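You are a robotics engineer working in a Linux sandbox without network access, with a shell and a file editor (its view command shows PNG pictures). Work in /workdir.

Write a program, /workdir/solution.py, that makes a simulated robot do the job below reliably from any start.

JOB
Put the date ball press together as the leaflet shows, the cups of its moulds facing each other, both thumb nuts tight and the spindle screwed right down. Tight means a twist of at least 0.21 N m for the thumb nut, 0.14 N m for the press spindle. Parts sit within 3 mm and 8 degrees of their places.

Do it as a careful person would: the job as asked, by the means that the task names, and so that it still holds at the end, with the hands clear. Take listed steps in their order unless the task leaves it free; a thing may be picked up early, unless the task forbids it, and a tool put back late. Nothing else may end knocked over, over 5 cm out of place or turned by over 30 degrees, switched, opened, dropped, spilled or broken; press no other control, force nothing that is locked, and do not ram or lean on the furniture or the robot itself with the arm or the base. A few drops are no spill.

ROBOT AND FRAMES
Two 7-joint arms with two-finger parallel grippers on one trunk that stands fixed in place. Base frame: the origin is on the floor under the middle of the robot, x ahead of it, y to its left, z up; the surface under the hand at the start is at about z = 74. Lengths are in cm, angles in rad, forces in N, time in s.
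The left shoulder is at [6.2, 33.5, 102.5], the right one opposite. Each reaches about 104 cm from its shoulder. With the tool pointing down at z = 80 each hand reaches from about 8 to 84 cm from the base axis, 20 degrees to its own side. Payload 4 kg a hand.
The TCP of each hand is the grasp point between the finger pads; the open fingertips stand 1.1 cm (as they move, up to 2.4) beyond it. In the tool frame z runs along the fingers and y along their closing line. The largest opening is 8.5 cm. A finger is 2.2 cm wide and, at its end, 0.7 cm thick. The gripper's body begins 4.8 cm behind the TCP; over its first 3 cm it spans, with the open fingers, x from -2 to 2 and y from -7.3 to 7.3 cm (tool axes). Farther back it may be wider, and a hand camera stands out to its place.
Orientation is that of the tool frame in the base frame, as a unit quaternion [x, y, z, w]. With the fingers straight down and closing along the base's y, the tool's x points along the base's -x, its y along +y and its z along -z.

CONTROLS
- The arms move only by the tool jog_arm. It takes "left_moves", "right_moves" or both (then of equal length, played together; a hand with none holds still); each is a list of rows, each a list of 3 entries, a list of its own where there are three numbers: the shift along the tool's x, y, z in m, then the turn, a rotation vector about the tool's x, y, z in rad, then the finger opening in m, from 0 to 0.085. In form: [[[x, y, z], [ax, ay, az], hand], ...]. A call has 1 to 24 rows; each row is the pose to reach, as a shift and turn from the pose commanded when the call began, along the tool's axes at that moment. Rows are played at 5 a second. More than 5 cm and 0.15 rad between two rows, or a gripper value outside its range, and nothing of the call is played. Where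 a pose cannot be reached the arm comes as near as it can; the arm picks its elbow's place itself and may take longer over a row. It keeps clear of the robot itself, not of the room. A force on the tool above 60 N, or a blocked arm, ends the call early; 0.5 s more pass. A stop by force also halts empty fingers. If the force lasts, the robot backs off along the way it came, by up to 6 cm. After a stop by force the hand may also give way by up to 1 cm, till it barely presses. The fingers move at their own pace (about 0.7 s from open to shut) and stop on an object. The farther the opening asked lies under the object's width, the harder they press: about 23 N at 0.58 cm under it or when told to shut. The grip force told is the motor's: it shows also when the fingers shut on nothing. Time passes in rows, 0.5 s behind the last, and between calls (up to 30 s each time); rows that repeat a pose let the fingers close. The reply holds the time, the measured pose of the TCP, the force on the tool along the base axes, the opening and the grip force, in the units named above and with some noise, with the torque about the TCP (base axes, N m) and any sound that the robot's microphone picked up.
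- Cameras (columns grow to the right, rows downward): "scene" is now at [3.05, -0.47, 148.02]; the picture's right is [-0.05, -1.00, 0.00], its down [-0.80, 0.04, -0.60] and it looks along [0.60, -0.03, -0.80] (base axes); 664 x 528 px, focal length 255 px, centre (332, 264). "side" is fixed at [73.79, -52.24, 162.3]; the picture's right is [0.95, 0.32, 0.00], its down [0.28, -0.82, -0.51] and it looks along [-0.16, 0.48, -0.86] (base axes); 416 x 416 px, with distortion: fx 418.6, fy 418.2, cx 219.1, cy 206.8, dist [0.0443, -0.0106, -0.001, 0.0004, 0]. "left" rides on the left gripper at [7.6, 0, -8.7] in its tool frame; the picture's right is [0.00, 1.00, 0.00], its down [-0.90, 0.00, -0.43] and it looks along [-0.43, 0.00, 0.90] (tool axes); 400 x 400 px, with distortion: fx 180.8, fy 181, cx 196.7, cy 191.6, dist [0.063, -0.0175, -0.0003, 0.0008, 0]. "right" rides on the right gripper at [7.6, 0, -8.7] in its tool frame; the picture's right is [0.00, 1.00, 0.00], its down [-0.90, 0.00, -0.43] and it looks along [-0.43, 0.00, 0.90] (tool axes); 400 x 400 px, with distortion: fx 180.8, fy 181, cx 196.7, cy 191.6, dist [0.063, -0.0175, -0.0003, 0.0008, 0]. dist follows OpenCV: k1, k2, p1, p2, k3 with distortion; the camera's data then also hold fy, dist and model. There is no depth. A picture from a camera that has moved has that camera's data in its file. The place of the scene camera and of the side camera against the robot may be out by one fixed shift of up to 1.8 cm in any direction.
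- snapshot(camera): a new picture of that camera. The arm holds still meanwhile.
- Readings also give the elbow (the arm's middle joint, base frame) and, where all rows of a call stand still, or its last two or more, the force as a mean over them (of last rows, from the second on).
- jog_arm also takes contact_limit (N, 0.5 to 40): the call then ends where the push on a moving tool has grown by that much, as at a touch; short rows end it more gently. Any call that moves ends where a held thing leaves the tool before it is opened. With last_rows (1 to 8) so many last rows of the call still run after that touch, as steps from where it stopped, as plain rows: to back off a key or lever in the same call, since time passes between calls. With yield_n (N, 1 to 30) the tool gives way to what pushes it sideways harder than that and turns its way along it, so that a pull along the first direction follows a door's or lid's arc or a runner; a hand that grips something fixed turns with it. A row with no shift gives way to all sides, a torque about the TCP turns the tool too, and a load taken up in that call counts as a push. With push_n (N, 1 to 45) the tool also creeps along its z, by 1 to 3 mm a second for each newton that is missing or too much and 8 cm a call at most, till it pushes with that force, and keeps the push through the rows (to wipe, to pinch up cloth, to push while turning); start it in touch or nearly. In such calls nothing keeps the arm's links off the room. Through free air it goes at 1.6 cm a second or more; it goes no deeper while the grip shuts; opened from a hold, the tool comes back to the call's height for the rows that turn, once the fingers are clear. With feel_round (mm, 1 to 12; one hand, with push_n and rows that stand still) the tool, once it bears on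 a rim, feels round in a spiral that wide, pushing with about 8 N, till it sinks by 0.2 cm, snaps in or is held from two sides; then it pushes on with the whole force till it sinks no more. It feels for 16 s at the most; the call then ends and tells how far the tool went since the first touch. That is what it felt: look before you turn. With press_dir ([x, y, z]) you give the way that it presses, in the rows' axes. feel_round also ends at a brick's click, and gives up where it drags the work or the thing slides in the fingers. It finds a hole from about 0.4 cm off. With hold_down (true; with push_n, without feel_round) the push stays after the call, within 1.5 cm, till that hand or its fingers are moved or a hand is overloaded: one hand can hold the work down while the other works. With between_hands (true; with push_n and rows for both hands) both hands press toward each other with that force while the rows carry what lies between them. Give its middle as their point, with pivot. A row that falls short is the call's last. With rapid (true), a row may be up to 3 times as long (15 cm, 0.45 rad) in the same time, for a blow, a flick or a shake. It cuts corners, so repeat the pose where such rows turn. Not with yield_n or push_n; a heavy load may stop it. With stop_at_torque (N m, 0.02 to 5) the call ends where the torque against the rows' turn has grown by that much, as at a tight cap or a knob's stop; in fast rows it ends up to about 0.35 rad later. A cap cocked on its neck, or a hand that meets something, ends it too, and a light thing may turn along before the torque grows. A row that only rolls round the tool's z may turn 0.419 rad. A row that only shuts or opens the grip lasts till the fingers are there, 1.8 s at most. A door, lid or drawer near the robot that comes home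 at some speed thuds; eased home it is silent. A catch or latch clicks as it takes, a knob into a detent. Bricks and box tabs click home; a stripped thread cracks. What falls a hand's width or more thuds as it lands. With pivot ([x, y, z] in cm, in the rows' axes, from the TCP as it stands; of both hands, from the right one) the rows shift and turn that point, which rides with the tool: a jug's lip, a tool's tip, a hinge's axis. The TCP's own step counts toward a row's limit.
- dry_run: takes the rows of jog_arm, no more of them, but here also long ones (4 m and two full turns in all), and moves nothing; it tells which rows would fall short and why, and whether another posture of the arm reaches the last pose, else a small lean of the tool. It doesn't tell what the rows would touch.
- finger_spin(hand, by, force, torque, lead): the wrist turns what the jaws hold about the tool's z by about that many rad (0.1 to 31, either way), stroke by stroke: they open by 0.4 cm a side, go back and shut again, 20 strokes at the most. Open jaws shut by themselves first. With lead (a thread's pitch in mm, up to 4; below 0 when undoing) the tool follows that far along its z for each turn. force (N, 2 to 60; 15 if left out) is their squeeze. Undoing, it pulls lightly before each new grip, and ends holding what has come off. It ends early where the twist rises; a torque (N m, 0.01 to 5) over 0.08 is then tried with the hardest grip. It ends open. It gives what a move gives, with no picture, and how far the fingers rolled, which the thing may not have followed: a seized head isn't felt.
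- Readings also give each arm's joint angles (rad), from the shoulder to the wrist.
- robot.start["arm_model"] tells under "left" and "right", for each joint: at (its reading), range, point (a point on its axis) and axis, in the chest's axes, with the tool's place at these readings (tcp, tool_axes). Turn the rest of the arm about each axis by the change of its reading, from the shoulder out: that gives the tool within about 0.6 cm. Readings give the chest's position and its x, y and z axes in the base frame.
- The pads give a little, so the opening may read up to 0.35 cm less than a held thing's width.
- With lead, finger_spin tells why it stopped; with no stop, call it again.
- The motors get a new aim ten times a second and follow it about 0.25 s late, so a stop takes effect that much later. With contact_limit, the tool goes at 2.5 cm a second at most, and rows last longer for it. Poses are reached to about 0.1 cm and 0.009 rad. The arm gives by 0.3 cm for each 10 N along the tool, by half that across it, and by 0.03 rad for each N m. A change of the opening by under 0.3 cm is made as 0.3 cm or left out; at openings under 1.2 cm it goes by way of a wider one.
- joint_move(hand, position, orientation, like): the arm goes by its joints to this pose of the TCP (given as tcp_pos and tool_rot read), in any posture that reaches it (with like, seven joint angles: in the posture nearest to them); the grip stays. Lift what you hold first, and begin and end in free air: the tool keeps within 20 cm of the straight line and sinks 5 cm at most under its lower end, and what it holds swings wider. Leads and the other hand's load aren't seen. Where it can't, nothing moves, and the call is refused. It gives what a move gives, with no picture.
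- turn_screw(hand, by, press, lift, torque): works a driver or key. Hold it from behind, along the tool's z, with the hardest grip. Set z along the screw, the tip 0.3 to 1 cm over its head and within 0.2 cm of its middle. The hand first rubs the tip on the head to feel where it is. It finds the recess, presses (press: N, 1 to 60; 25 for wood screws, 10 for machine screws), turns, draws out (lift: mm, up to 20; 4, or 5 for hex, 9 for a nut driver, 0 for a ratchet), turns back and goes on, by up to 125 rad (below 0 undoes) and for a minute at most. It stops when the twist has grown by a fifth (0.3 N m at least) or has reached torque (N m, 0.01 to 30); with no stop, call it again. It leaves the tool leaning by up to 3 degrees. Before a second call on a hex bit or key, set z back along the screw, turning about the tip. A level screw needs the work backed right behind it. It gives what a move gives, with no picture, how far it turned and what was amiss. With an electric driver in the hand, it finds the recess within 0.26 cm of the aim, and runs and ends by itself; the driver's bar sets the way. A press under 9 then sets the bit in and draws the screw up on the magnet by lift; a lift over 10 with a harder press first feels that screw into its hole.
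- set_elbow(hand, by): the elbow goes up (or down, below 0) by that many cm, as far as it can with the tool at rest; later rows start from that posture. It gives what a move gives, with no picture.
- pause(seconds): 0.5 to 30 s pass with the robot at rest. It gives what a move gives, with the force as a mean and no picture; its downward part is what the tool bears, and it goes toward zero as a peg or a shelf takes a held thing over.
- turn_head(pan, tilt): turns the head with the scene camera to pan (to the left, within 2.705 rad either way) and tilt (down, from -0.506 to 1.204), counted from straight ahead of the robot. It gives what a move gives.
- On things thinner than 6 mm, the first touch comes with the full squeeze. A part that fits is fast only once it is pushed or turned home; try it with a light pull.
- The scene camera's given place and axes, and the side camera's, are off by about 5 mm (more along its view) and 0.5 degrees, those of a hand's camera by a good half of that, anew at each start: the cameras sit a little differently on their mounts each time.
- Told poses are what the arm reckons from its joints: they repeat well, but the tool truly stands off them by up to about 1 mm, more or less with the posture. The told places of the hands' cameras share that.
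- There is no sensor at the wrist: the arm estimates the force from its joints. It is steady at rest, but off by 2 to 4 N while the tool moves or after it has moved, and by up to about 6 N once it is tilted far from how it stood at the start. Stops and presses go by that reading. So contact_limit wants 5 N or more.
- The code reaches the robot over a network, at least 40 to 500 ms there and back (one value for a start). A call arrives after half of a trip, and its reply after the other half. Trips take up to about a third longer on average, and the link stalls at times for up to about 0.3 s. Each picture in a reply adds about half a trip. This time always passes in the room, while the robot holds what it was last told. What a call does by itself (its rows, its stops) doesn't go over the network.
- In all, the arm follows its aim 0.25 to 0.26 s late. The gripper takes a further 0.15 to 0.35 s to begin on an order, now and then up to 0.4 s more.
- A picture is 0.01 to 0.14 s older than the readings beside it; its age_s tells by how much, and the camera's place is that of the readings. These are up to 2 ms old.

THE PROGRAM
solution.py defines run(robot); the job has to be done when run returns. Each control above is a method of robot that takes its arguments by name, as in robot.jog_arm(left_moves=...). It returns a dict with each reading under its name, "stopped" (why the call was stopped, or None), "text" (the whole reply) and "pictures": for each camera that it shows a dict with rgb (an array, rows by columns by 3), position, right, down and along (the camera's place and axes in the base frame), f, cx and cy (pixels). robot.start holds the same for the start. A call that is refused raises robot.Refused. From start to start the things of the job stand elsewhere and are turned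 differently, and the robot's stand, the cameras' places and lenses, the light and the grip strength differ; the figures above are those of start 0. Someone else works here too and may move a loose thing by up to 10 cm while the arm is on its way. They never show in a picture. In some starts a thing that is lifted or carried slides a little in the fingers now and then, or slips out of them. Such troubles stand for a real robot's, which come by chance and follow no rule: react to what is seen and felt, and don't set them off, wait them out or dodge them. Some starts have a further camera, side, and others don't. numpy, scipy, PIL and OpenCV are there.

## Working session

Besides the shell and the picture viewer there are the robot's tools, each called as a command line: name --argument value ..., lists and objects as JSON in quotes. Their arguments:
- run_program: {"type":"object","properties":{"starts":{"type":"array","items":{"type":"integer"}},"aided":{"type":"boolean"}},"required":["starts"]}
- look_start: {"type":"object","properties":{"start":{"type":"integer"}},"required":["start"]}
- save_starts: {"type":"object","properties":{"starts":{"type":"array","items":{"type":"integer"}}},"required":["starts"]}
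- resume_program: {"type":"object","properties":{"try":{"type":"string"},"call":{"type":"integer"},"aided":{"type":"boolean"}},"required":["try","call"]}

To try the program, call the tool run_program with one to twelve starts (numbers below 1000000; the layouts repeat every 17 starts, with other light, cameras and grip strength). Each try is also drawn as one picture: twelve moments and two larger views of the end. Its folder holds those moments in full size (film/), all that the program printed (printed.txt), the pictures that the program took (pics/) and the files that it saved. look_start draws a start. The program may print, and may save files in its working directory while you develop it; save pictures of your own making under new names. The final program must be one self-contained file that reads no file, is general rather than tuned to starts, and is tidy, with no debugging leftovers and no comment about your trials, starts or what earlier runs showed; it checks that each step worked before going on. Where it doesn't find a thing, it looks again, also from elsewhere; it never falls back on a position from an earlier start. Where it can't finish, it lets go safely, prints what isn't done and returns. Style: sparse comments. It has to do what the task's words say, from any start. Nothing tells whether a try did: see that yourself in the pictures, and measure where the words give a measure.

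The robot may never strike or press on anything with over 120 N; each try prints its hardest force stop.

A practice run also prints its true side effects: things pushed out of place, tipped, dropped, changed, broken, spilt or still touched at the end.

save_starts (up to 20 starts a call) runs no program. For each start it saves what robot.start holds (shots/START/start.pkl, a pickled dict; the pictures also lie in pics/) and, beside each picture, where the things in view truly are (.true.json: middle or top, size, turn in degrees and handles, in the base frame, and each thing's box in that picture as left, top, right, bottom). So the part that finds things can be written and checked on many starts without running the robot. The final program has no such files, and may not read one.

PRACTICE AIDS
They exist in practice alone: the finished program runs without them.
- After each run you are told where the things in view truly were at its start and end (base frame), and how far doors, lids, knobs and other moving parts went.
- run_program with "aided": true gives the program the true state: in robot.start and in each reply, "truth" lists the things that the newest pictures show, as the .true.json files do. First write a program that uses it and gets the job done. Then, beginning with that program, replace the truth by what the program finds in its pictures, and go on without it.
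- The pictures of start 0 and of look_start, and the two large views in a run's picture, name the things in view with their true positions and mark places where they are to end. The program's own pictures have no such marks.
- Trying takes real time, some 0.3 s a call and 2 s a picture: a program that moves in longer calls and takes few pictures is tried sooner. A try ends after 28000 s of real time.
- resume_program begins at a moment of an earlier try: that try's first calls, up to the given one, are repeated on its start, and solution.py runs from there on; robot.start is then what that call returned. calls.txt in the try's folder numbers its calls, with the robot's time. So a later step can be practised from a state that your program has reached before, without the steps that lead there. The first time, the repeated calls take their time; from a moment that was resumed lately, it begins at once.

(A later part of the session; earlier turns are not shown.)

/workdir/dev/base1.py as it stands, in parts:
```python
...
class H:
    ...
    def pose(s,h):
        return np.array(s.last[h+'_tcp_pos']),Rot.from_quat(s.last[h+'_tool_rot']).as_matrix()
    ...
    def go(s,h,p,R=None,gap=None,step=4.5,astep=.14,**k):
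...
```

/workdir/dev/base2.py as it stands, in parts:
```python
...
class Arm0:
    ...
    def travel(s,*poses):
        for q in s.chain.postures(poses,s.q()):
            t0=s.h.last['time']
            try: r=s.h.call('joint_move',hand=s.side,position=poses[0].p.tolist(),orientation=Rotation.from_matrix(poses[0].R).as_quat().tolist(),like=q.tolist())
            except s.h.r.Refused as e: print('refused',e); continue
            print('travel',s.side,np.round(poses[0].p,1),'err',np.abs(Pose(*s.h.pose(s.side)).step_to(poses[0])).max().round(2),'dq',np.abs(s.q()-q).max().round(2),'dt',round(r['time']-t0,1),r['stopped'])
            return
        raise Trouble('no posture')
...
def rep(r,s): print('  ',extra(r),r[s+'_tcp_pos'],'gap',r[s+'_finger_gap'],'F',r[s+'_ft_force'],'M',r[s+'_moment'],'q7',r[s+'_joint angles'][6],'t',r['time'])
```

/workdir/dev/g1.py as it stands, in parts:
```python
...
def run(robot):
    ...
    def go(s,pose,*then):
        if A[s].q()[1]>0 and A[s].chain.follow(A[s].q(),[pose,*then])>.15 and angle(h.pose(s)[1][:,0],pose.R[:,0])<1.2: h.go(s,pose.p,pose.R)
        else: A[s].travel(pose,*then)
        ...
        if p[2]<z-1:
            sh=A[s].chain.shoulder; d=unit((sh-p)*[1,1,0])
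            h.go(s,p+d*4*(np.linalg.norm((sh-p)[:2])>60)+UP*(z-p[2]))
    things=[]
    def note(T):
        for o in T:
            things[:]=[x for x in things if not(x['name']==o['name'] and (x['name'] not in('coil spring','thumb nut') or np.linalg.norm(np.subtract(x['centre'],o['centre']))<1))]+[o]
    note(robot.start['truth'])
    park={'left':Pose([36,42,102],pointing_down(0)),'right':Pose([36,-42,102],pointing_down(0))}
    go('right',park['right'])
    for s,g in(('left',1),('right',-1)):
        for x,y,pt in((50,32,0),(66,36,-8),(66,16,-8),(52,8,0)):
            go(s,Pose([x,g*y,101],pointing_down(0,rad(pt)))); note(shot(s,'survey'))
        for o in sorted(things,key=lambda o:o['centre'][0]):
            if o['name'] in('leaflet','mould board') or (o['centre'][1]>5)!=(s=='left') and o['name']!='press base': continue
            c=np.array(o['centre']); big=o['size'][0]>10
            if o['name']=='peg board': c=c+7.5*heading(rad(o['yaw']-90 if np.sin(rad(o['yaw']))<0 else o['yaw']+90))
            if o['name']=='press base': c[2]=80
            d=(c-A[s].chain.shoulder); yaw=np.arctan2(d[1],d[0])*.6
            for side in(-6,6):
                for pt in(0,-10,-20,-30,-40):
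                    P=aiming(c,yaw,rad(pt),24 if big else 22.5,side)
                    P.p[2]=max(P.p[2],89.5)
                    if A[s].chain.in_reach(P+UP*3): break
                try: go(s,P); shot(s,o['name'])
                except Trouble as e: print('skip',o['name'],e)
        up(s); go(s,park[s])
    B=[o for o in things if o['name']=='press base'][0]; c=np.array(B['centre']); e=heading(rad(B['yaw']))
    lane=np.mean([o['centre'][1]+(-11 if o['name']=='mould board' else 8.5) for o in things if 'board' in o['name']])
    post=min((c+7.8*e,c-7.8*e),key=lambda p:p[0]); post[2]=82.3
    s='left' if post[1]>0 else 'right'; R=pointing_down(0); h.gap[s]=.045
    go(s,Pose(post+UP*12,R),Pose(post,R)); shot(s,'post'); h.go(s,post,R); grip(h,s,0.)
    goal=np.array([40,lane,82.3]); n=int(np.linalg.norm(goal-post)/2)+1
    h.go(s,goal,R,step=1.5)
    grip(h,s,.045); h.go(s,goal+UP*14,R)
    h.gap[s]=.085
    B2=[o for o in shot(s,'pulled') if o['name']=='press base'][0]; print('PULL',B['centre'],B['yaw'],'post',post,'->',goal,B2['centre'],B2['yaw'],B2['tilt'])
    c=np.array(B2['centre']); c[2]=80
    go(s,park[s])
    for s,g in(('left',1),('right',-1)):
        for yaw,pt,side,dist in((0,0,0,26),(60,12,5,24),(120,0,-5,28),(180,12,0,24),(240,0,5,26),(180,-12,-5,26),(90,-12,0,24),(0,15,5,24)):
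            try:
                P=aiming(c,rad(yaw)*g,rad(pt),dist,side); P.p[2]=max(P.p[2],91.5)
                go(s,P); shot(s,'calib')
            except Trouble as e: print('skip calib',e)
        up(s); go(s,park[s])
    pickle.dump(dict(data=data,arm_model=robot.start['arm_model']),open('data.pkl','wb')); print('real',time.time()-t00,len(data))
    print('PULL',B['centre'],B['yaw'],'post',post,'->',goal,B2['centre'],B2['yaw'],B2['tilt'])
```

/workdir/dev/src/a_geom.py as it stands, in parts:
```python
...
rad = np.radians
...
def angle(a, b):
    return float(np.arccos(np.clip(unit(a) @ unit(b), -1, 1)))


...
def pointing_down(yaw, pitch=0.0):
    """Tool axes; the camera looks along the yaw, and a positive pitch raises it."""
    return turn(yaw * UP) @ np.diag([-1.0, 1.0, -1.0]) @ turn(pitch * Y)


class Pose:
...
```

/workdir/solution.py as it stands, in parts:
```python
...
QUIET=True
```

run_program --starts '[21,30]' --aided true

```text
start 21: the program ran to its end; ended at 327 s after 152 calls; force stops 0; side effects: none; picture: runs/020_start21/film.png
truly, at the start (base frame, cm): press base middle [62.6, -4.9, 80.1], turned 74.0 degrees; lower mould middle [50.0, 25.0, 75.8], turned -9.0 degrees; upper mould middle [66.2, 24.4, 76.2], turned -98.0 degrees; bridge bar middle [78.5, 16.0, 75.8], turned -94.0 degrees; coil spring middle [50.6, -25.6, 75.2], turned 0.0 degrees; coil spring middle [75.8, -32.0, 76.2], turned 70.0 degrees; thumb nut middle [60.5, -23.3, 75.7], turned 24.0 degrees; thumb nut middle [64.7, -38.5, 74.9], turned 13.0 degrees; press spindle middle [57.0, -29.0, 78.3], turned 90.0 degrees; mould board middle [65.9, 24.4, 74.5], turned -98.0 degrees; peg board middle [64.5, -29.0, 75.6], turned -90.0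 degrees
truly, at the end (base frame, cm): press base middle [55.0, -2.3, 80.1], turned 33.0 degrees; lower mould middle [50.0, 25.0, 75.8], turned -9.0 degrees; upper mould middle [66.2, 24.4, 76.2], turned -98.0 degrees; bridge bar middle [78.5, 16.0, 75.8], turned -94.0 degrees; coil spring middle [50.6, -25.6, 75.2], turned 0.0 degrees; coil spring middle [75.8, -32.0, 76.2], turned 70.0 degrees; thumb nut middle [60.5, -23.3, 75.7], turned 24.0 degrees; thumb nut middle [64.7, -38.5, 74.9], turned 13.0 degrees; press spindle middle [57.0, -29.0, 78.3], turned 90.0 degrees; peg board middle [64.5, -29.0, 75.6], turned -90.0 degrees; mould board middle [65.9, 24.4, 74.5], turned -98.0 degrees
travel right [ 36. -42. 102.] err 0.04 dq 0.07 dt 15.9 None
travel left [ 66.  36. 101.] err 0.02 dq 0.03 dt 3.0 None
travel left [79.2 22.  90.7] err 0.03 dq 0.05 dt 2.7 None
travel right [ 50. -32. 101.] err 0.05 dq 0.01 dt 16.8 None
travel right [ 36. -42. 102.] err 0.04 dq 0.08 dt 17.7 None
travel right [ 60.5 -12.4  94.3] err 0.02 dq 0.01 dt 16.6 None
grip 0.0 1.15 42.3 [0.0, 0.2, -1.3] None
go right [40.   -3.55 82.3 ] err [ 4.52 -1.91  0.04] [-0.002 -0.002  0.   ] stop stopped in row 12 (right hand): the held thing left the tool; the commanded pose is now the measured one F [1.4, -0.7, -1.1] M [0.14, 0.35, -0.18] t 189.4
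grip 0.045 4.51 0.0 [0.8, -0.1, -0.7] None
PULL [62.6, -4.9, 80.1] 74.0 post [ 60.45002862 -12.39784123  82.3       ] -> [40.   -3.55 82.3 ] [55.0, -2.3, 80.1] 33.0 0
travel right [ 36. -42. 102.] err 0.03 dq 0.03 dt 16.1 None
skip calib no posture
travel left [55.  -3.  94.9] err 0.04 dq 0.06 dt 8.8 None
skip calib no posture
travel left [ 36.  42. 102.] err 0.04 dq 0.1 dt 11.1 None
travel right [57.  -2.3 96.7] err 0.02 dq 0.01 dt 16.2 None
travel right [55.  -1.6 94.9] err 0.04 dq 0.02 dt 4.7 None
travel right [61.2 -7.3 93.6] err 0.05 dq 0.01 dt 7.2 None
travel right [ 36. -42. 102.] err 0.03 dq 0.07 dt 16.7 None
real 198.05160689353943 46
PULL [62.6, -4.9, 80.1] 74.0 post [ 60.45002862 -12.39784123  82.3       ] -> [40.   -3.55 82.3 ] [55.0, -2.3, 80.1] 33.0 0

start 30: the program ran to its end; ended at 210 s after 134 calls; force stops 0; side effects: none; picture: runs/020_start30/film.png
truly, at the start (base frame, cm): press base middle [67.3, -14.0, 80.1], turned -20.0 degrees; lower mould middle [52.6, 24.0, 75.1], turned 94.0 degrees; upper mould middle [72.6, 18.1, 76.2], turned 85.0 degrees; bridge bar middle [78.5, 20.1, 76.1], turned -93.0 degrees; coil spring middle [83.4, -34.9, 75.2], turned -10.0 degrees; coil spring middle [71.0, -33.6, 76.2], turned 82.0 degrees; thumb nut middle [70.0, -29.4, 75.7], turned 90.0 degrees; thumb nut middle [70.0, -38.5, 75.7], turned 90.0 degrees; press spindle middle [57.9, -32.0, 77.5], turned 142.0 degrees; peg board middle [69.5, -34.0, 75.6], turned -90.0 degrees; mould board middle [70.0, 20.6, 74.5], turned -93.0 degrees
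truly, at the end (base frame, cm): press base middle [64.1, -13.1, 80.1], turned -17.0 degrees; lower mould middle [52.6, 24.0, 75.1], turned 94.0 degrees; upper mould middle [72.6, 18.1, 76.2], turned 85.0 degrees; bridge bar middle [78.5, 20.1, 76.1], turned -93.0 degrees; coil spring middle [83.4, -34.9, 75.2], turned -10.0 degrees; coil spring middle [71.0, -33.6, 76.2], turned 82.0 degrees; thumb nut middle [70.0, -29.4, 75.7], turned 90.0 degrees; thumb nut middle [70.0, -38.5, 75.7], turned 90.0 degrees; press spindle middle [57.9, -32.0, 77.5], turned 142.0 degrees; peg board middle [69.5, -34.0, 75.6], turned -90.0 degrees
travel left [ 50.  32. 101.] err 0.02 dq 0.01 dt 2.8 None
travel left [79.  26.1 91. ] err 0.04 dq 0.06 dt 1.9 None
travel right [ 66. -16. 101.] err 0.05 dq 0.01 dt 16.1 None
travel right [ 60.8 -38.   90.8] err 0.01 dq 0.0 dt 2.1 None
travel right [ 73.  -35.3  89.5] err 0.13 dq 0.02 dt 2.3 None
travel right [ 72.5 -44.6  89.5] err 0.04 dq 0.02 dt 16.8 None
grip 0.0 1.2 25.6 [1.3, -2.4, 0.7] None
go right [40.   -7.95 82.3 ] err [12.12 -1.91  0.07] [0.    0.    0.006] stop stopped in row 6 (right hand): the held thing left the tool; the commanded pose is now the measured one F [0.4, -0.6, 0.0] M [0.02, -0.06, -0.32] t 134.7
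grip 0.045 4.56 0.0 [0.7, -0.5, -0.1] None
PULL [67.3, -14.0, 80.1] -20.0 post [ 59.97039756 -11.33224288  82.3       ] -> [40.   -7.95 82.3 ] [64.1, -13.1, 80.1] -17.0 0
skip calib no posture
skip calib no posture
skip calib no posture
travel left [ 58.6 -13.1  93.9] err 0.03 dq 0.04 dt 11.6 None
skip calib no posture
skip calib no posture
skip calib no posture
skip calib no posture
travel left [ 36.  42. 102.] err 0.01 dq 0.12 dt 6.1 None
travel right [ 58.6 -13.1  93.9] err 0.01 dq 0.01 dt 11.7 None
travel right [ 65.6 -18.1  96.7] err 0.06 dq 0.06 dt 4.3 None
travel right [ 64.1 -12.4  94.9] err 0.05 dq 0.01 dt 4.6 None
skip calib no posture
travel right [ 36. -42. 102.] err 0.05 dq 0.03 dt 11.6 None
real 137.7549602985382 40
PULL [67.3, -14.0, 80.1] -20.0 post [ 59.97039756 -11.33224288  82.3       ] -> [40.   -7.95 82.3 ] [64.1, -13.1, 80.1] -17.0 0
```

```bash
cd /workdir && python3 - <<'EOF'
s=open('dev/g1.py').read()
s=s.replace("park={'left':Pose([36,42,102],pointing_down(0)),'right':Pose([36,-42,102],pointing_down(0))}","park={'left':Pose([36,42,102],pointing_down(rad(60))),'right':Pose([36,-42,102],pointing_down(rad(-60)))}")
s=s.replace("for x,y,pt in((50,32,0),(66,36,-8),(66,16,-8),(52,8,0)):\n            go(s,Pose([x,g*y,101],pointing_down(0,rad(pt))))","for x,y,pt,yw in((48,34,0,20),(67,38,-8,20),(66,18,-8,0),(50,10,0,0)):\n            go(s,Pose([x,g*y,101],pointing_down(g*rad(yw),rad(pt))))")
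s=s.replace("yaw=np.arctan2(d[1],d[0])*.6","yaw=np.arctan2(d[1],d[0])+g*rad(20)")
s=s.replace("s='left' if post[1]>0 else 'right'; R=pointing_down(0); h.gap[s]=.045","s='left' if post[1]>0 else 'right'; R=pointing_down(np.arctan2(post[1]-lane,post[0]-40)+rad(90 if s=='left' else -90)); h.gap[s]=.045")
s=s.replace("    h.go(s,goal,R,step=1.5)\n","    rep(h.go(s,goal,R,step=1.5),s)\n")
s=s.replace("((0,0,0,26),(60,12,5,24),(120,0,-5,28),(180,12,0,24),(240,0,5,26),(180,-12,-5,26),(90,-12,0,24),(0,15,5,24))","((0,0,0,26),(10,15,5,24),(60,12,5,24),(90,-12,0,24),(120,0,-5,28),(180,12,0,24),(180,-12,-5,26),(240,0,5,26))")
s=s.replace(" and angle(h.pose(s)[1][:,0],pose.R[:,0])<1.2","")
open('dev/g1.py','w').write(s)
s=open('dev/base2.py').read()
s=s.replace("            print('travel',s.side","            if not QUIET or r['time']-t0>10: print('travel',s.side")
open('dev/base2.py','w').write(s)
EOF
cat dev/src/a_geom.py dev/kin.py dev/base1.py dev/base2.py dev/g1.py > solution.py; echo "QUIET=True" >> solution.py; (for i in $(seq 40); do free -m | sed -n 2p; uptime; sleep 15; done > tmp/load.txt 2>&1 &)
```

```text
(no output)
```

run_program --starts '[34,35,36,37,39,40,41,44,45,47,48,50]' --aided true

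```text
start 34: the program ran to its end; ended at 250 s after 155 calls; force stops 0; side effects: none; picture: runs/021_start34/film.png
truly, at the start (base frame, cm): press base middle [61.5, -7.7, 80.1], turned 156.0 degrees; lower mould middle [48.8, 25.6, 75.8], turned -47.0 degrees; upper mould middle [66.0, 25.4, 76.2], turned -92.0 degrees; bridge bar middle [74.2, 31.4, 76.1], turned -106.0 degrees; coil spring middle [57.8, -24.3, 76.2], turned -5.0 degrees; coil spring middle [71.7, -38.3, 76.2], turned -29.0 degrees; thumb nut middle [72.1, -23.5, 75.7], turned -24.0 degrees; thumb nut middle [67.3, -34.9, 75.7], turned 83.0 degrees; press spindle middle [60.0, -29.3, 78.3], turned 83.0 degrees; peg board middle [67.4, -30.3, 75.6], turned -97.0 degrees; mould board middle [65.7, 25.4, 74.5], turned -92.0 degrees
truly, at the end (base frame, cm): press base middle [47.8, -5.4, 80.1], turned 169.0 degrees; lower mould middle [48.8, 25.6, 75.8], turned -47.0 degrees; upper mould middle [66.0, 25.4, 76.2], turned -92.0 degrees; bridge bar middle [74.2, 31.4, 76.1], turned -106.0 degrees; coil spring middle [57.8, -24.3, 76.2], turned -5.0 degrees; coil spring middle [71.7, -38.3, 76.2], turned -29.0 degrees; thumb nut middle [72.1, -23.5, 75.7], turned -24.0 degrees; thumb nut middle [67.3, -34.9, 75.7], turned 83.0 degrees; press spindle middle [60.0, -29.3, 78.3], turned 83.0 degrees; peg board middle [67.4, -30.3, 75.6], turned -97.0 degrees; mould board middle [65.7, 25.4, 74.5], turned -92.0 degrees
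grip 0.0 1.19 40.4 [1.6, 0.4, 0.2] None
go right [40.  -3.7 82.3] err [ 0.19 -0.19 -0.47] [-0.007 -0.001 -0.001] stop None F [7.7, -0.8, -4.0] M [0.13, 0.02, 0.04] t 145.3
   [] [40.19, -3.89, 81.83] gap 1.19 F [7.7, -0.8, -4.0] M [0.13, 0.02, 0.04] q7 0.475 t 145.3
grip 0.045 4.57 0.0 [1.9, -0.1, -0.1] None
go right [40.  -3.7 96.3] err [-0.19  0.16  0.55] [0.004 0.004 0.001] stop None F [1.6, -0.3, 0.3] M [0.15, 0.26, 0.03] t 149.8
PULL [61.5, -7.7, 80.1] 156.0 post [54.37434543 -4.52745418 82.3       ] -> [40.  -3.7 82.3] [47.8, -5.4, 80.1] 169.0 0
skip calib no posture
travel left [ 36.  42. 102.] err 0.01 dq 0.02 dt 12.7 None
travel right [ 36. -42. 102.] err 0.01 dq 0.01 dt 12.2 None
real 159.45085072517395 47
PULL [61.5, -7.7, 80.1] 156.0 post [54.37434543 -4.52745418 82.3       ] -> [40.  -3.7 82.3] [47.8, -5.4, 80.1] 169.0 0

start 35: the program ran to its end; ended at 191 s after 158 calls; force stops 0; side effects: none; picture: runs/021_start35/film.png
truly, at the start (base frame, cm): press base middle [67.8, 4.9, 80.1], turned -177.0 degrees; lower mould middle [47.9, 33.8, 75.9], turned 180.0 degrees; upper mould middle [63.3, 33.4, 76.2], turned 79.0 degrees; bridge bar middle [76.7, 36.2, 75.9], turned -126.0 degrees; coil spring middle [73.5, -24.5, 76.2], turned 29.0 degrees; coil spring middle [78.7, -19.9, 74.9], turned 88.0 degrees; thumb nut middle [67.3, -14.5, 75.7], turned 63.0 degrees; thumb nut middle [62.7, -19.4, 75.7], turned -114.0 degrees; press spindle middle [54.0, -15.1, 77.5], turned 140.0 degrees; mould board middle [62.5, 31.5, 74.5], turned -93.0 degrees; peg board middle [63.9, -17.9, 75.6], turned -92.0 degrees
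truly, at the end (base frame, cm): press base middle [48.0, 5.3, 80.1], turned 177.0 degrees; lower mould middle [47.9, 33.8, 75.9], turned 180.0 degrees; upper mould middle [63.3, 33.4, 76.2], turned 79.0 degrees; bridge bar middle [76.7, 36.2, 75.9], turned -126.0 degrees; coil spring middle [73.5, -24.5, 76.2], turned 29.0 degrees; coil spring middle [78.7, -19.9, 74.9], turned 88.0 degrees; thumb nut middle [67.3, -14.5, 75.7], turned 63.0 degrees; thumb nut middle [62.7, -19.4, 75.7], turned -114.0 degrees; press spindle middle [54.0, -15.1, 77.5], turned 140.0 degrees; mould board middle [62.5, 31.5, 74.5], turned -93.0 degrees
grip 0.0 1.2 19.5 [2.0, -1.1, 1.4] None
go left [40.    5.55 82.3 ] err [ 0.3   0.14 -0.37] [ 0.001 -0.004  0.005] stop None F [9.2, -0.4, -1.0] M [-0.01, 0.1, -0.02] t 118.6
   [] [40.3, 5.69, 81.93] gap 1.2 F [9.2, -0.4, -1.0] M [-0.01, 0.1, -0.02] q7 0.691 t 118.6
grip 0.045 4.48 0.0 [1.5, 0.1, 1.4] None
go left [40.    5.55 96.3 ] err [-0.24 -0.16  0.45] [-0.003  0.    -0.004] stop None F [0.7, -0.1, 1.1] M [-0.05, 0.05, 0.02] t 122.5
PULL [67.8, 4.9, 80.1] -177.0 post [60.01068963  4.49177954 82.3       ] -> [40.    5.55 82.3 ] [48.0, 5.3, 80.1] 177.0 0
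real 134.82666492462158 48
PULL [67.8, 4.9, 80.1] -177.0 post [60.01068963  4.49177954 82.3       ] -> [40.    5.55 82.3 ] [48.0, 5.3, 80.1] 177.0 0

start 36: the program ran to its end; ended at 228 s after 158 calls; force stops 0; side effects: none; picture: runs/021_start36/film.png
truly, at the start (base frame, cm): press base middle [68.0, 1.9, 80.1], turned -140.0 degrees; lower mould middle [45.8, 29.4, 75.6], turned -113.0 degrees; upper mould middle [63.7, 28.4, 76.2], turned -89.0 degrees; bridge bar middle [57.8, 26.7, 76.1], turned 96.0 degrees; coil spring middle [72.0, -14.7, 75.2], turned -41.0 degrees; coil spring middle [69.4, -27.4, 76.2], turned 42.0 degrees; thumb nut middle [67.8, -20.1, 75.7], turned 121.0 degrees; thumb nut middle [64.2, -25.6, 75.7], turned -74.0 degrees; press spindle middle [57.7, -23.0, 78.3], turned 85.0 degrees; peg board middle [65.2, -23.7, 75.6], turned -95.0 degrees; mould board middle [63.4, 28.4, 74.5], turned -89.0 degrees; leaflet middle [91.9, 5.8, 87.3], turned -91.0 degrees
truly, at the end (base frame, cm): press base middle [48.1, 1.3, 80.1], turned -180.0 degrees; lower mould middle [45.8, 29.4, 75.6], turned -113.0 degrees; upper mould middle [63.7, 28.4, 76.2], turned -89.0 degrees; bridge bar middle [57.8, 26.7, 76.1], turned 96.0 degrees; coil spring middle [72.0, -14.7, 75.2], turned -41.0 degrees; coil spring middle [69.4, -27.4, 76.2], turned 42.0 degrees; thumb nut middle [67.8, -20.1, 75.7], turned 121.0 degrees; thumb nut middle [64.2, -25.6, 75.7], turned -74.0 degrees; press spindle middle [57.7, -23.0, 78.3], turned 85.0 degrees; mould board middle [63.4, 28.4, 74.5], turned -89.0 degrees; peg board middle [65.2, -23.7, 75.6], turned -95.0 degrees
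grip 0.0 1.21 38.7 [-2.9, -0.5, 0.2] None
go right [40.   1.1 82.3] err [ 0.4  -0.23 -0.58] [-0.006 -0.002 -0.006] stop None F [4.8, -2.3, -4.5] M [0.15, -0.28, 0.03] t 142.2
   [] [40.4, 0.87, 81.72] gap 1.16 F [4.8, -2.3, -4.5] M [0.15, -0.28, 0.03] q7 0.199 t 142.2
grip 0.045 4.52 0.0 [-2.1, -1.9, 0.6] None
go right [40.   1.1 96.3] err [-0.2   0.11  0.64] [0.007 0.001 0.005] stop None F [-2.9, -1.0, -0.8] M [0.05, -0.4, 0.07] t 146.5
PULL [68.0, 1.9, 80.1] -140.0 post [62.02485334 -3.11374336 82.3       ] -> [40.   1.1 82.3] [48.1, 1.3, 80.1] -180.0 0
real 155.00216126441956 48
PULL [68.0, 1.9, 80.1] -140.0 post [62.02485334 -3.11374336 82.3       ] -> [40.   1.1 82.3] [48.1, 1.3, 80.1] -180.0 0

start 37: the program ran to its end; ended at 182 s after 158 calls; force stops 0; side effects: none; picture: runs/021_start37/film.png
truly, at the start (base frame, cm): press base middle [60.0, 0.2, 80.1], turned 111.0 degrees; lower mould middle [42.2, 24.9, 75.8], turned 156.0 degrees; upper mould middle [59.6, 26.0, 76.2], turned -88.0 degrees; bridge bar middle [73.8, 34.3, 75.8], turned -120.0 degrees; coil spring middle [74.1, -20.7, 74.9], turned 90.0 degrees; coil spring middle [66.4, -33.4, 75.2], turned -107.0 degrees; thumb nut middle [63.2, -14.7, 75.3], turned -101.0 degrees; thumb nut middle [56.2, -25.6, 75.7], turned 167.0 degrees; press spindle middle [48.4, -22.7, 77.5], turned -10.0 degrees; peg board middle [59.5, -24.0, 75.6], turned -90.0 degrees; mould board middle [59.3, 26.0, 74.5], turned -88.0 degrees
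truly, at the end (base frame, cm): press base middle [47.8, -2.5, 80.1], turned 165.0 degrees; lower mould middle [42.2, 24.9, 75.8], turned 156.0 degrees; upper mould middle [59.6, 26.0, 76.2], turned -88.0 degrees; bridge bar middle [73.8, 34.3, 75.8], turned -120.0 degrees; coil spring middle [74.1, -20.7, 74.9], turned 90.0 degrees; coil spring middle [66.4, -33.4, 75.2], turned -107.0 degrees; thumb nut middle [63.2, -14.7, 75.3], turned -101.0 degrees; thumb nut middle [56.2, -25.6, 75.7], turned 167.0 degrees; press spindle middle [48.4, -22.7, 77.5], turned -10.0 degrees; mould board middle [59.3, 26.0, 74.5], turned -88.0 degrees; peg board middle [59.5, -24.0, 75.6], turned -90.0 degrees
grip 0.0 1.16 34.7 [0.3, 0.0, 0.8] None
go left [40.   -0.25 82.3 ] err [ 0.22  0.03 -0.46] [ 0.002 -0.001  0.001] stop None F [7.4, -2.6, -4.1] M [0.34, 0.15, 0.13] t 101.1
   [] [40.22, -0.22, 81.84] gap 1.16 F [7.4, -2.6, -4.1] M [0.34, 0.15, 0.13] q7 0.469 t 101.1
grip 0.045 4.55 0.0 [1.1, -2.7, -1.9] None
go left [40.   -0.25 96.3 ] err [-0.18 -0.05  0.62] [-0.005  0.003  0.001] stop None F [-0.8, -0.7, -1.8] M [0.09, -0.16, 0.02] t 104.6
PULL [60.0, 0.2, 80.1] 111.0 post [57.20472999  7.48192733 82.3       ] -> [40.   -0.25 82.3 ] [47.8, -2.5, 80.1] 165.0 0
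travel left [ 36.  42. 102.] err 0.04 dq 0.05 dt 12.2 None
travel right [ 36. -42. 102.] err 0.04 dq 0.01 dt 12.1 None
real 134.1710569858551 48
PULL [60.0, 0.2, 80.1] 111.0 post [57.20472999  7.48192733 82.3       ] -> [40.   -0.25 82.3 ] [47.8, -2.5, 80.1] 165.0 0

start 39: the program ran to its end; ended at 169 s after 158 calls; force stops 0; side effects: none; picture: runs/021_start39/film.png
truly, at the start (base frame, cm): press base middle [67.1, 5.4, 80.1], turned 15.0 degrees; lower mould middle [56.2, 34.6, 76.1], turned -107.0 degrees; upper mould middle [64.6, 32.0, 76.2], turned -107.0 degrees; bridge bar middle [76.3, 37.1, 76.1], turned 100.0 degrees; coil spring middle [60.1, -7.4, 76.2], turned 155.0 degrees; coil spring middle [49.2, -15.8, 74.9], turned 90.0 degrees; thumb nut middle [62.6, -11.8, 75.7], turned 73.0 degrees; thumb nut middle [65.0, -18.5, 75.7], turned 90.0 degrees; press spindle middle [57.0, -14.0, 78.3], turned 90.0 degrees; peg board middle [64.5, -14.0, 75.6], turned -90.0 degrees; mould board middle [64.3, 32.1, 74.5], turned -107.0 degrees
truly, at the end (base frame, cm): press base middle [47.8, 7.4, 80.1], turned -4.0 degrees; lower mould middle [56.2, 34.6, 76.1], turned -107.0 degrees; upper mould middle [64.6, 32.0, 76.2], turned -107.0 degrees; bridge bar middle [76.3, 37.1, 76.1], turned 100.0 degrees; coil spring middle [60.1, -7.4, 76.2], turned 155.0 degrees; coil spring middle [49.2, -15.8, 74.9], turned 90.0 degrees; thumb nut middle [62.6, -11.8, 75.7], turned 73.0 degrees; thumb nut middle [65.0, -18.5, 75.7], turned 90.0 degrees; press spindle middle [57.0, -14.0, 78.3], turned 90.0 degrees; mould board middle [64.3, 32.1, 74.5], turned -107.0 degrees
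grip 0.0 1.19 39.7 [3.5, -0.8, -0.8] None
go left [40.   7.8 82.3] err [ 0.14  0.06 -0.39] [ 0.002 -0.003 -0.002] stop None F [6.3, -0.2, -5.6] M [0.18, -0.24, 0.08] t 96.5
   [] [40.14, 7.86, 81.91] gap 1.19 F [6.3, -0.2, -5.6] M [0.18, -0.24, 0.08] q7 0.56 t 96.5
grip 0.045 4.56 0.0 [1.3, 0.1, -2.2] None
go left [40.   7.8 96.3] err [-0.15  0.08  0.43] [-0.001  0.002 -0.003] stop None F [1.1, -1.3, -1.4] M [0.31, -0.08, -0.07] t 100.0
PULL [67.1, 5.4, 80.1] 15.0 post [59.56577855  3.38121145 82.3       ] -> [40.   7.8 82.3] [47.8, 7.4, 80.1] -4.0 0
travel left [ 36.  42. 102.] err 0.04 dq 0.0 dt 12.2 None
real 124.04926061630249 48
PULL [67.1, 5.4, 80.1] 15.0 post [59.56577855  3.38121145 82.3       ] -> [40.   7.8 82.3] [47.8, 7.4, 80.1] -4.0 0

start 40: the program ran to its end; ended at 214 s after 158 calls; force stops 0; side effects: none; picture: runs/021_start40/film.png
truly, at the start (base frame, cm): press base middle [58.9, 0.2, 80.1], turned 169.0 degrees; lower mould middle [47.3, 24.3, 76.1], turned 118.0 degrees; upper mould middle [59.5, 25.6, 76.2], turned -88.0 degrees; bridge bar middle [72.8, 31.9, 76.0], turned 130.0 degrees; coil spring middle [61.3, -17.8, 76.2], turned -23.0 degrees; coil spring middle [74.0, -23.3, 74.9], turned -83.0 degrees; thumb nut middle [52.1, -21.1, 75.7], turned -159.0 degrees; thumb nut middle [62.9, -25.8, 75.7], turned 174.0 degrees; press spindle middle [45.4, -25.7, 76.5], turned -118.0 degrees; peg board middle [59.4, -25.4, 75.6], turned -81.0 degrees; mould board middle [59.2, 25.6, 74.5], turned -88.0 degrees
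truly, at the end (base frame, cm): press base middle [48.0, -0.1, 80.1], turned -174.0 degrees; lower mould middle [47.3, 24.3, 76.1], turned 118.0 degrees; upper mould middle [59.5, 25.6, 76.2], turned -88.0 degrees; bridge bar middle [72.8, 31.9, 76.0], turned 130.0 degrees; coil spring middle [61.3, -17.8, 76.2], turned -23.0 degrees; coil spring middle [74.0, -23.3, 74.9], turned -83.0 degrees; thumb nut middle [52.1, -21.1, 75.7], turned -159.0 degrees; thumb nut middle [62.9, -25.8, 75.7], turned 174.0 degrees; press spindle middle [45.4, -25.7, 76.5], turned -118.0 degrees; mould board middle [59.2, 25.6, 74.5], turned -88.0 degrees; peg board middle [59.4, -25.4, 75.6], turned -81.0 degrees
travel right [ 36. -42. 102.] err 0.04 dq 0.04 dt 15.3 None
grip 0.0 1.2 28.6 [1.9, 0.8, -0.8] None
go left [40.   -1.15 82.3 ] err [ 0.25  0.23 -0.43] [ 0.003 -0.002  0.007] stop None F [7.1, 2.9, -2.3] M [0.04, -0.14, -0.08] t 125.9
   [] [40.25, -0.92, 81.87] gap 1.2 F [7.1, 2.9, -2.3] M [0.04, -0.14, -0.08] q7 0.508 t 125.9
grip 0.045 4.56 0.1 [-0.2, 0.3, -0.3] None
go left [40.   -1.15 96.3 ] err [-0.23 -0.18  0.46] [-0.004  0.001  0.001] stop None F [0.2, -0.2, -1.1] M [0.0, 0.07, -0.23] t 129.7
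PULL [58.9, 0.2, 80.1] 169.0 post [51.24330797  1.68831016 82.3       ] -> [40.   -1.15 82.3 ] [48.0, -0.1, 80.1] -174.0 0
travel left [ 36.  42. 102.] err 0.06 dq 0.0 dt 12.3 None
travel right [ 36. -42. 102.] err 0.06 dq 0.02 dt 12.4 None
real 145.87530755996704 48
PULL [58.9, 0.2, 80.1] 169.0 post [51.24330797  1.68831016 82.3       ] -> [40.   -1.15 82.3 ] [48.0, -0.1, 80.1] -174.0 0

start 41: the program ran to its end; ended at 198 s after 158 calls; force stops 0; side effects: none; picture: runs/021_start41/film.png
truly, at the start (base frame, cm): press base middle [69.4, 9.0, 80.1], turned -176.0 degrees; lower mould middle [49.2, 30.3, 75.9], turned 166.0 degrees; upper mould middle [63.9, 29.5, 76.2], turned -88.0 degrees; bridge bar middle [70.9, 36.1, 76.1], turned -78.0 degrees; coil spring middle [74.7, -26.5, 75.2], turned -168.0 degrees; coil spring middle [70.3, -18.1, 76.2], turned -142.0 degrees; thumb nut middle [65.5, -13.3, 75.7], turned 95.0 degrees; thumb nut middle [66.1, -27.1, 74.9], turned -153.0 degrees; press spindle middle [54.6, -20.2, 77.5], turned 60.0 degrees; mould board middle [63.6, 29.4, 74.5], turned -88.0 degrees; peg board middle [63.8, -17.8, 75.6], turned -85.0 degrees
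truly, at the end (base frame, cm): press base middle [47.9, 6.0, 80.1], turned -171.0 degrees; lower mould middle [49.2, 30.3, 75.9], turned 166.0 degrees; upper mould middle [63.9, 29.5, 76.2], turned -88.0 degrees; bridge bar middle [70.9, 36.1, 76.1], turned -78.0 degrees; coil spring middle [74.7, -26.5, 75.2], turned -168.0 degrees; coil spring middle [70.3, -18.1, 76.2], turned -142.0 degrees; thumb nut middle [65.5, -13.3, 75.7], turned 95.0 degrees; thumb nut middle [66.1, -27.1, 74.9], turned -153.0 degrees; press spindle middle [54.6, -20.2, 77.5], turned 60.0 degrees; mould board middle [63.6, 29.4, 74.5], turned -88.0 degrees
grip 0.0 1.22 23.8 [1.9, 0.3, 1.2] None
go left [40.    4.55 82.3 ] err [ 0.22  0.25 -0.4 ] [ 0.006 -0.005  0.003] stop None F [6.7, 0.4, -1.9] M [0.22, -0.17, -0.02] t 119.2
   [] [40.22, 4.8, 81.9] gap 1.22 F [6.7, 0.4, -1.9] M [0.22, -0.17, -0.02] q7 0.48 t 119.2
grip 0.045 4.48 0.1 [1.0, -0.7, 0.1] None
go left [40.    4.55 96.3 ] err [-0.25 -0.22  0.49] [0.    0.    0.003] stop None F [-0.7, 0.3, 0.0] M [0.09, -0.08, -0.17] t 123.0
PULL [69.4, 9.0, 80.1] -176.0 post [61.61900041  8.4558995  82.3       ] -> [40.    4.55 82.3 ] [47.9, 6.0, 80.1] -171.0 0
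go left [49.91  6.   96.69] err [-0.03 -0.12 -0.37] [0.004 0.01  0.   ] stop None F [-0.1, 0.8, 1.0] M [-0.03, -0.16, -0.14] t 130.0
travel left [ 36.  42. 102.] err 0.03 dq 0.04 dt 12.3 None
go right [ 36. -42. 102.] err [-0.15  0.03  0.4 ] [-0.002  0.001 -0.002] stop None F [0.6, 0.7, 0.4] M [-0.2, 0.24, 0.04] t 197.9
real 140.23927927017212 48
PULL [69.4, 9.0, 80.1] -176.0 post [61.61900041  8.4558995  82.3       ] -> [40.    4.55 82.3 ] [47.9, 6.0, 80.1] -171.0 0

start 44: the program ran to its end; ended at 208 s after 158 calls; force stops 0; side effects: none; picture: runs/021_start44/film.png
truly, at the start (base frame, cm): press base middle [62.5, -0.5, 80.1], turned -99.0 degrees; lower mould middle [42.9, 28.1, 75.8], turned -17.0 degrees; upper mould middle [60.5, 29.0, 76.2], turned -94.0 degrees; bridge bar middle [74.2, 20.0, 75.5], turned 80.0 degrees; coil spring middle [44.5, -24.2, 74.9], turned -89.0 degrees; coil spring middle [66.9, -24.7, 76.2], turned 84.0 degrees; thumb nut middle [62.4, -19.4, 75.7], turned 5.0 degrees; thumb nut middle [61.3, -33.8, 74.9], turned 76.0 degrees; press spindle middle [59.3, -23.6, 77.5], turned 40.0 degrees; peg board middle [59.6, -24.2, 75.6], turned -89.0 degrees; mould board middle [60.2, 29.0, 74.5], turned -94.0 degrees; leaflet middle [88.7, -1.5, 87.3], turned -92.0 degrees
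truly, at the end (base frame, cm): press base middle [48.1, 3.1, 80.1], turned -167.0 degrees; lower mould middle [42.9, 28.1, 75.8], turned -17.0 degrees; upper mould middle [60.5, 29.0, 76.2], turned -94.0 degrees; bridge bar middle [74.2, 20.0, 75.5], turned 80.0 degrees; coil spring middle [44.5, -24.2, 74.9], turned -89.0 degrees; coil spring middle [66.9, -24.7, 76.2], turned 84.0 degrees; thumb nut middle [62.4, -19.4, 75.7], turned 5.0 degrees; thumb nut middle [61.3, -33.8, 74.9], turned 76.0 degrees; press spindle middle [59.3, -23.6, 77.5], turned 40.0 degrees; mould board middle [60.2, 29.0, 74.5], turned -94.0 degrees; peg board middle [59.6, -24.2, 75.6], turned -89.0 degrees
grip 0.0 1.21 24.4 [2.7, -1.2, -1.7] None
go right [40.    1.15 82.3 ] err [ 0.34 -0.28 -0.29] [-0.004 -0.001 -0.006] stop None F [9.1, -3.4, -1.9] M [0.67, 0.0, -0.14] t 125.5
   [] [40.34, 0.87, 82.01] gap 1.15 F [9.1, -3.4, -1.9] M [0.67, 0.0, -0.14] q7 0.173 t 125.5
grip 0.045 4.55 0.1 [2.1, -3.0, -1.4] None
PULL [62.5, -0.5, 80.1] -99.0 post [61.27981117 -8.20396906 82.3       ] -> [40.    1.15 82.3 ] [48.1, 3.1, 80.1] -167.0 0
real 149.84594869613647 48
PULL [62.5, -0.5, 80.1] -99.0 post [61.27981117 -8.20396906 82.3       ] -> [40.    1.15 82.3 ] [48.1, 3.1, 80.1] -167.0 0

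start 45: the program ran to its end; ended at 218 s after 158 calls; force stops 0; side effects: none; picture: runs/021_start45/film.png
truly, at the start (base frame, cm): press base middle [63.1, 2.3, 80.1], turned -151.0 degrees; lower mould middle [44.2, 28.9, 75.6], turned 93.0 degrees; upper mould middle [60.2, 28.6, 76.2], turned -82.0 degrees; bridge bar middle [72.1, 29.4, 76.1], turned -115.0 degrees; coil spring middle [73.3, -24.9, 75.2], turned -128.0 degrees; coil spring middle [68.5, -34.8, 74.9], turned 171.0 degrees; thumb nut middle [64.7, -17.5, 75.7], turned 180.0 degrees; thumb nut middle [63.5, -26.0, 75.7], turned 56.0 degrees; press spindle middle [46.2, -20.8, 77.5], turned 82.0 degrees; mould board middle [59.9, 28.6, 74.5], turned -82.0 degrees; peg board middle [60.0, -22.4, 75.6], turned -99.0 degrees
truly, at the end (base frame, cm): press base middle [48.2, 2.1, 80.1], turned -178.0 degrees; lower mould middle [44.2, 28.9, 75.6], turned 93.0 degrees; upper mould middle [60.2, 28.6, 76.2], turned -82.0 degrees; bridge bar middle [72.1, 29.4, 76.1], turned -115.0 degrees; coil spring middle [73.3, -24.9, 75.2], turned -128.0 degrees; coil spring middle [68.5, -34.8, 74.9], turned 171.0 degrees; thumb nut middle [64.7, -17.5, 75.7], turned 180.0 degrees; thumb nut middle [63.5, -26.0, 75.7], turned 56.0 degrees; press spindle middle [46.2, -20.8, 77.5], turned 82.0 degrees; mould board middle [59.9, 28.6, 74.5], turned -82.0 degrees; peg board middle [60.0, -22.4, 75.6], turned -99.0 degrees
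grip 0.0 1.15 34.6 [-0.1, 0.8, -1.7] None
go right [40.    1.85 82.3 ] err [ 0.35 -0.22 -0.53] [-0.006 -0.002 -0.006] stop None F [6.4, 0.9, -4.4] M [-0.15, -0.16, -0.1] t 128.1
   [] [40.35, 1.63, 81.77] gap 1.15 F [6.4, 0.9, -4.4] M [-0.15, -0.16, -0.1] q7 0.108 t 128.1
grip 0.045 4.56 0.0 [0.6, 1.0, -0.4] None
go right [40.    1.85 96.3 ] err [-0.29  0.2   0.44] [0.003 0.003 0.005] stop None F [1.9, 0.5, -1.0] M [-0.11, 0.07, 0.01] t 132.9
PULL [63.1, 2.3, 80.1] -151.0 post [56.27796628 -1.48151504 82.3       ] -> [40.    1.85 82.3 ] [48.2, 2.1, 80.1] -178.0 0
travel left [ 36.  42. 102.] err 0.01 dq 0.01 dt 12.2 None
real 156.17331457138062 48
PULL [63.1, 2.3, 80.1] -151.0 post [56.27796628 -1.48151504 82.3       ] -> [40.    1.85 82.3 ] [48.2, 2.1, 80.1] -178.0 0

start 47: the program ran to its end; ended at 182 s after 152 calls; force stops 0; side effects: none; picture: runs/021_start47/film.png
truly, at the start (base frame, cm): press base middle [67.3, -14.0, 80.1], turned -20.0 degrees; lower mould middle [52.6, 23.9, 75.1], turned 94.0 degrees; upper mould middle [72.6, 18.0, 76.2], turned 85.0 degrees; bridge bar middle [78.5, 20.1, 76.1], turned -93.0 degrees; coil spring middle [83.4, -34.9, 75.2], turned -11.0 degrees; coil spring middle [71.0, -33.6, 76.2], turned 82.0 degrees; thumb nut middle [70.0, -29.5, 75.7], turned 90.0 degrees; thumb nut middle [70.0, -38.5, 75.7], turned 90.0 degrees; press spindle middle [57.9, -32.1, 77.5], turned 142.0 degrees; mould board middle [70.0, 20.6, 74.5], turned -94.0 degrees; peg board middle [69.5, -34.0, 75.6], turned -90.0 degrees
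truly, at the end (base frame, cm): press base middle [47.8, -9.9, 80.1], turned -13.0 degrees; lower mould middle [52.6, 23.9, 75.1], turned 94.0 degrees; upper mould middle [72.6, 18.0, 76.2], turned 85.0 degrees; bridge bar middle [78.5, 20.1, 76.1], turned -93.0 degrees; coil spring middle [83.4, -34.9, 75.2], turned -11.0 degrees; coil spring middle [71.0, -33.6, 76.2], turned 82.0 degrees; thumb nut middle [70.0, -29.5, 75.7], turned 90.0 degrees; thumb nut middle [70.0, -38.5, 75.7], turned 90.0 degrees; press spindle middle [57.9, -32.1, 77.5], turned 142.0 degrees; peg board middle [69.5, -34.0, 75.6], turned -90.0 degrees
travel right [ 36. -42. 102.] err 0.03 dq 0.0 dt 15.1 None
grip 0.0 1.15 36.7 [-0.1, -0.9, 2.3] None
go right [40.   -7.95 82.3 ] err [ 0.24 -0.06 -0.49] [-0.007 -0.001 -0.006] stop None F [6.0, -1.8, -5.3] M [0.07, 0.1, 0.23] t 121.8
   [] [40.24, -8.01, 81.81] gap 1.2 F [6.0, -1.8, -5.3] M [0.07, 0.1, 0.23] q7 0.583 t 121.8
grip 0.045 4.56 0.0 [1.1, -0.4, -0.9] None
go right [40.   -7.95 96.3 ] err [-0.24  0.04  0.54] [0.004 0.001 0.002] stop None F [0.9, 0.4, 0.1] M [-0.08, 0.12, 0.06] t 125.5
PULL [67.3, -14.0, 80.1] -20.0 post [ 59.97039756 -11.33224288  82.3       ] -> [40.   -7.95 82.3 ] [47.8, -9.9, 80.1] -13.0 0
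skip calib no posture
skip calib no posture
real 132.73952412605286 46
PULL [67.3, -14.0, 80.1] -20.0 post [ 59.97039756 -11.33224288  82.3       ] -> [40.   -7.95 82.3 ] [47.8, -9.9, 80.1] -13.0 0

start 48: the program ran to its end; ended at 211 s after 155 calls; force stops 0; side effects: none; picture: runs/021_start48/film.png
truly, at the start (base frame, cm): press base middle [60.6, -3.8, 80.1], turned 177.0 degrees; lower mould middle [50.3, 22.1, 76.1], turned -93.0 degrees; upper mould middle [57.0, 19.9, 76.2], turned -97.0 degrees; bridge bar middle [70.0, 19.5, 76.1], turned -53.0 degrees; coil spring middle [44.3, -23.9, 74.9], turned -89.0 degrees; coil spring middle [68.8, -29.0, 76.2], turned 23.0 degrees; thumb nut middle [61.8, -19.6, 75.2], turned -57.0 degrees; thumb nut middle [62.1, -34.5, 75.7], turned 23.0 degrees; press spindle middle [52.0, -29.0, 78.3], turned 90.0 degrees; peg board middle [59.5, -29.0, 75.6], turned -90.0 degrees; mould board middle [58.8, 21.6, 74.5], turned -93.0 degrees
truly, at the end (base frame, cm): press base middle [48.2, -4.8, 80.1], turned -177.0 degrees; lower mould middle [50.3, 22.1, 76.1], turned -93.0 degrees; upper mould middle [57.0, 19.9, 76.2], turned -97.0 degrees; bridge bar middle [70.0, 19.5, 76.1], turned -53.0 degrees; coil spring middle [44.3, -23.9, 74.9], turned -89.0 degrees; coil spring middle [68.8, -29.0, 76.2], turned 23.0 degrees; thumb nut middle [61.8, -19.6, 75.2], turned -57.0 degrees; thumb nut middle [62.1, -34.5, 75.7], turned 23.0 degrees; press spindle middle [52.0, -29.0, 78.3], turned 90.0 degrees; peg board middle [59.5, -29.0, 75.6], turned -90.0 degrees; mould board middle [58.8, 21.6, 74.5], turned -93.0 degrees
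travel right [ 36. -42. 102.] err 0.03 dq 0.08 dt 14.6 None
grip 0.0 1.18 38.2 [-0.7, 1.6, -1.6] None
go right [40.   -4.95 82.3 ] err [ 0.35 -0.1  -0.45] [ 0.003 -0.005 -0.005] stop None F [8.2, 2.0, -5.4] M [-0.3, 0.15, 0.1] t 135.6
   [] [40.35, -5.05, 81.85] gap 1.22 F [8.2, 2.0, -5.4] M [-0.3, 0.15, 0.1] q7 0.597 t 135.6
grip 0.045 4.56 0.0 [2.8, 2.1, -0.5] None
go right [40.   -4.95 96.3 ] err [-0.34  0.11  0.49] [0.003 0.    0.005] stop None F [3.4, 1.4, -1.1] M [-0.07, 0.5, 0.19] t 139.4
PULL [60.6, -3.8, 80.1] 177.0 post [52.81068963 -3.39177954 82.3       ] -> [40.   -4.95 82.3 ] [48.2, -4.8, 80.1] -177.0 0
skip calib no posture
real 148.84813928604126 47
PULL [60.6, -3.8, 80.1] 177.0 post [52.81068963 -3.39177954 82.3       ] -> [40.   -4.95 82.3 ] [48.2, -4.8, 80.1] -177.0 0

start 50: the program ran to its end; ended at 174 s after 158 calls; force stops 0; side effects: none; picture: runs/021_start50/film.png
truly, at the start (base frame, cm): press base middle [64.7, -4.4, 80.1], turned 72.0 degrees; lower mould middle [50.5, 21.4, 75.9], turned 73.0 degrees; upper mould middle [64.4, 22.2, 76.2], turned -90.0 degrees; bridge bar middle [78.0, 22.7, 75.8], turned -97.0 degrees; coil spring middle [74.5, -40.3, 74.9], turned -177.0 degrees; coil spring middle [76.7, -21.1, 76.2], turned -65.0 degrees; thumb nut middle [66.1, -26.3, 75.7], turned 32.0 degrees; thumb nut middle [68.5, -38.7, 75.3], turned -8.0 degrees; press spindle middle [57.1, -28.3, 78.3], turned 88.0 degrees; peg board middle [64.6, -28.6, 75.6], turned -92.0 degrees; mould board middle [64.1, 22.2, 74.5], turned -90.0 degrees
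truly, at the end (base frame, cm): press base middle [48.3, -3.4, 80.1], turned 5.0 degrees; lower mould middle [50.5, 21.4, 75.9], turned 73.0 degrees; upper mould middle [64.4, 22.2, 76.2], turned -90.0 degrees; bridge bar middle [78.0, 22.7, 75.8], turned -97.0 degrees; coil spring middle [74.5, -40.3, 74.9], turned -177.0 degrees; coil spring middle [76.7, -21.1, 76.2], turned -65.0 degrees; thumb nut middle [66.1, -26.3, 75.7], turned 32.0 degrees; thumb nut middle [68.5, -38.7, 75.3], turned -8.0 degrees; press spindle middle [57.1, -28.3, 78.3], turned 88.0 degrees; peg board middle [64.6, -28.6, 75.6], turned -92.0 degrees; mould board middle [64.1, 22.2, 74.5], turned -90.0 degrees
grip 0.0 1.15 29.6 [-2.8, -0.7, 0.7] None
go right [40.   -4.45 82.3 ] err [ 0.4  -0.23 -0.43] [-0.004 -0.005 -0.007] stop None F [6.2, -1.2, -3.4] M [0.1, -0.15, -0.13] t 105.6
   [] [40.4, -4.68, 81.87] gap 1.2 F [6.2, -1.2, -3.4] M [0.1, -0.15, -0.13] q7 0.162 t 105.6
grip 0.045 4.45 0.0 [-0.3, -0.6, -0.2] None
go right [40.   -4.45 96.3 ] err [-0.36  0.09  0.42] [ 0.003 -0.     0.004] stop None F [0.1, -0.7, 0.4] M [0.12, 0.15, 0.03] t 109.7
PULL [64.7, -4.4, 80.1] 72.0 post [ 62.28966744 -11.81824083  82.3       ] -> [40.   -4.45 82.3 ] [48.3, -3.4, 80.1] 5.0 0
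real 129.20612454414368 48
PULL [64.7, -4.4, 80.1] 72.0 post [ 62.28966744 -11.81824083  82.3       ] -> [40.   -4.45 82.3 ] [48.3, -3.4, 80.1] 5.0 0
```

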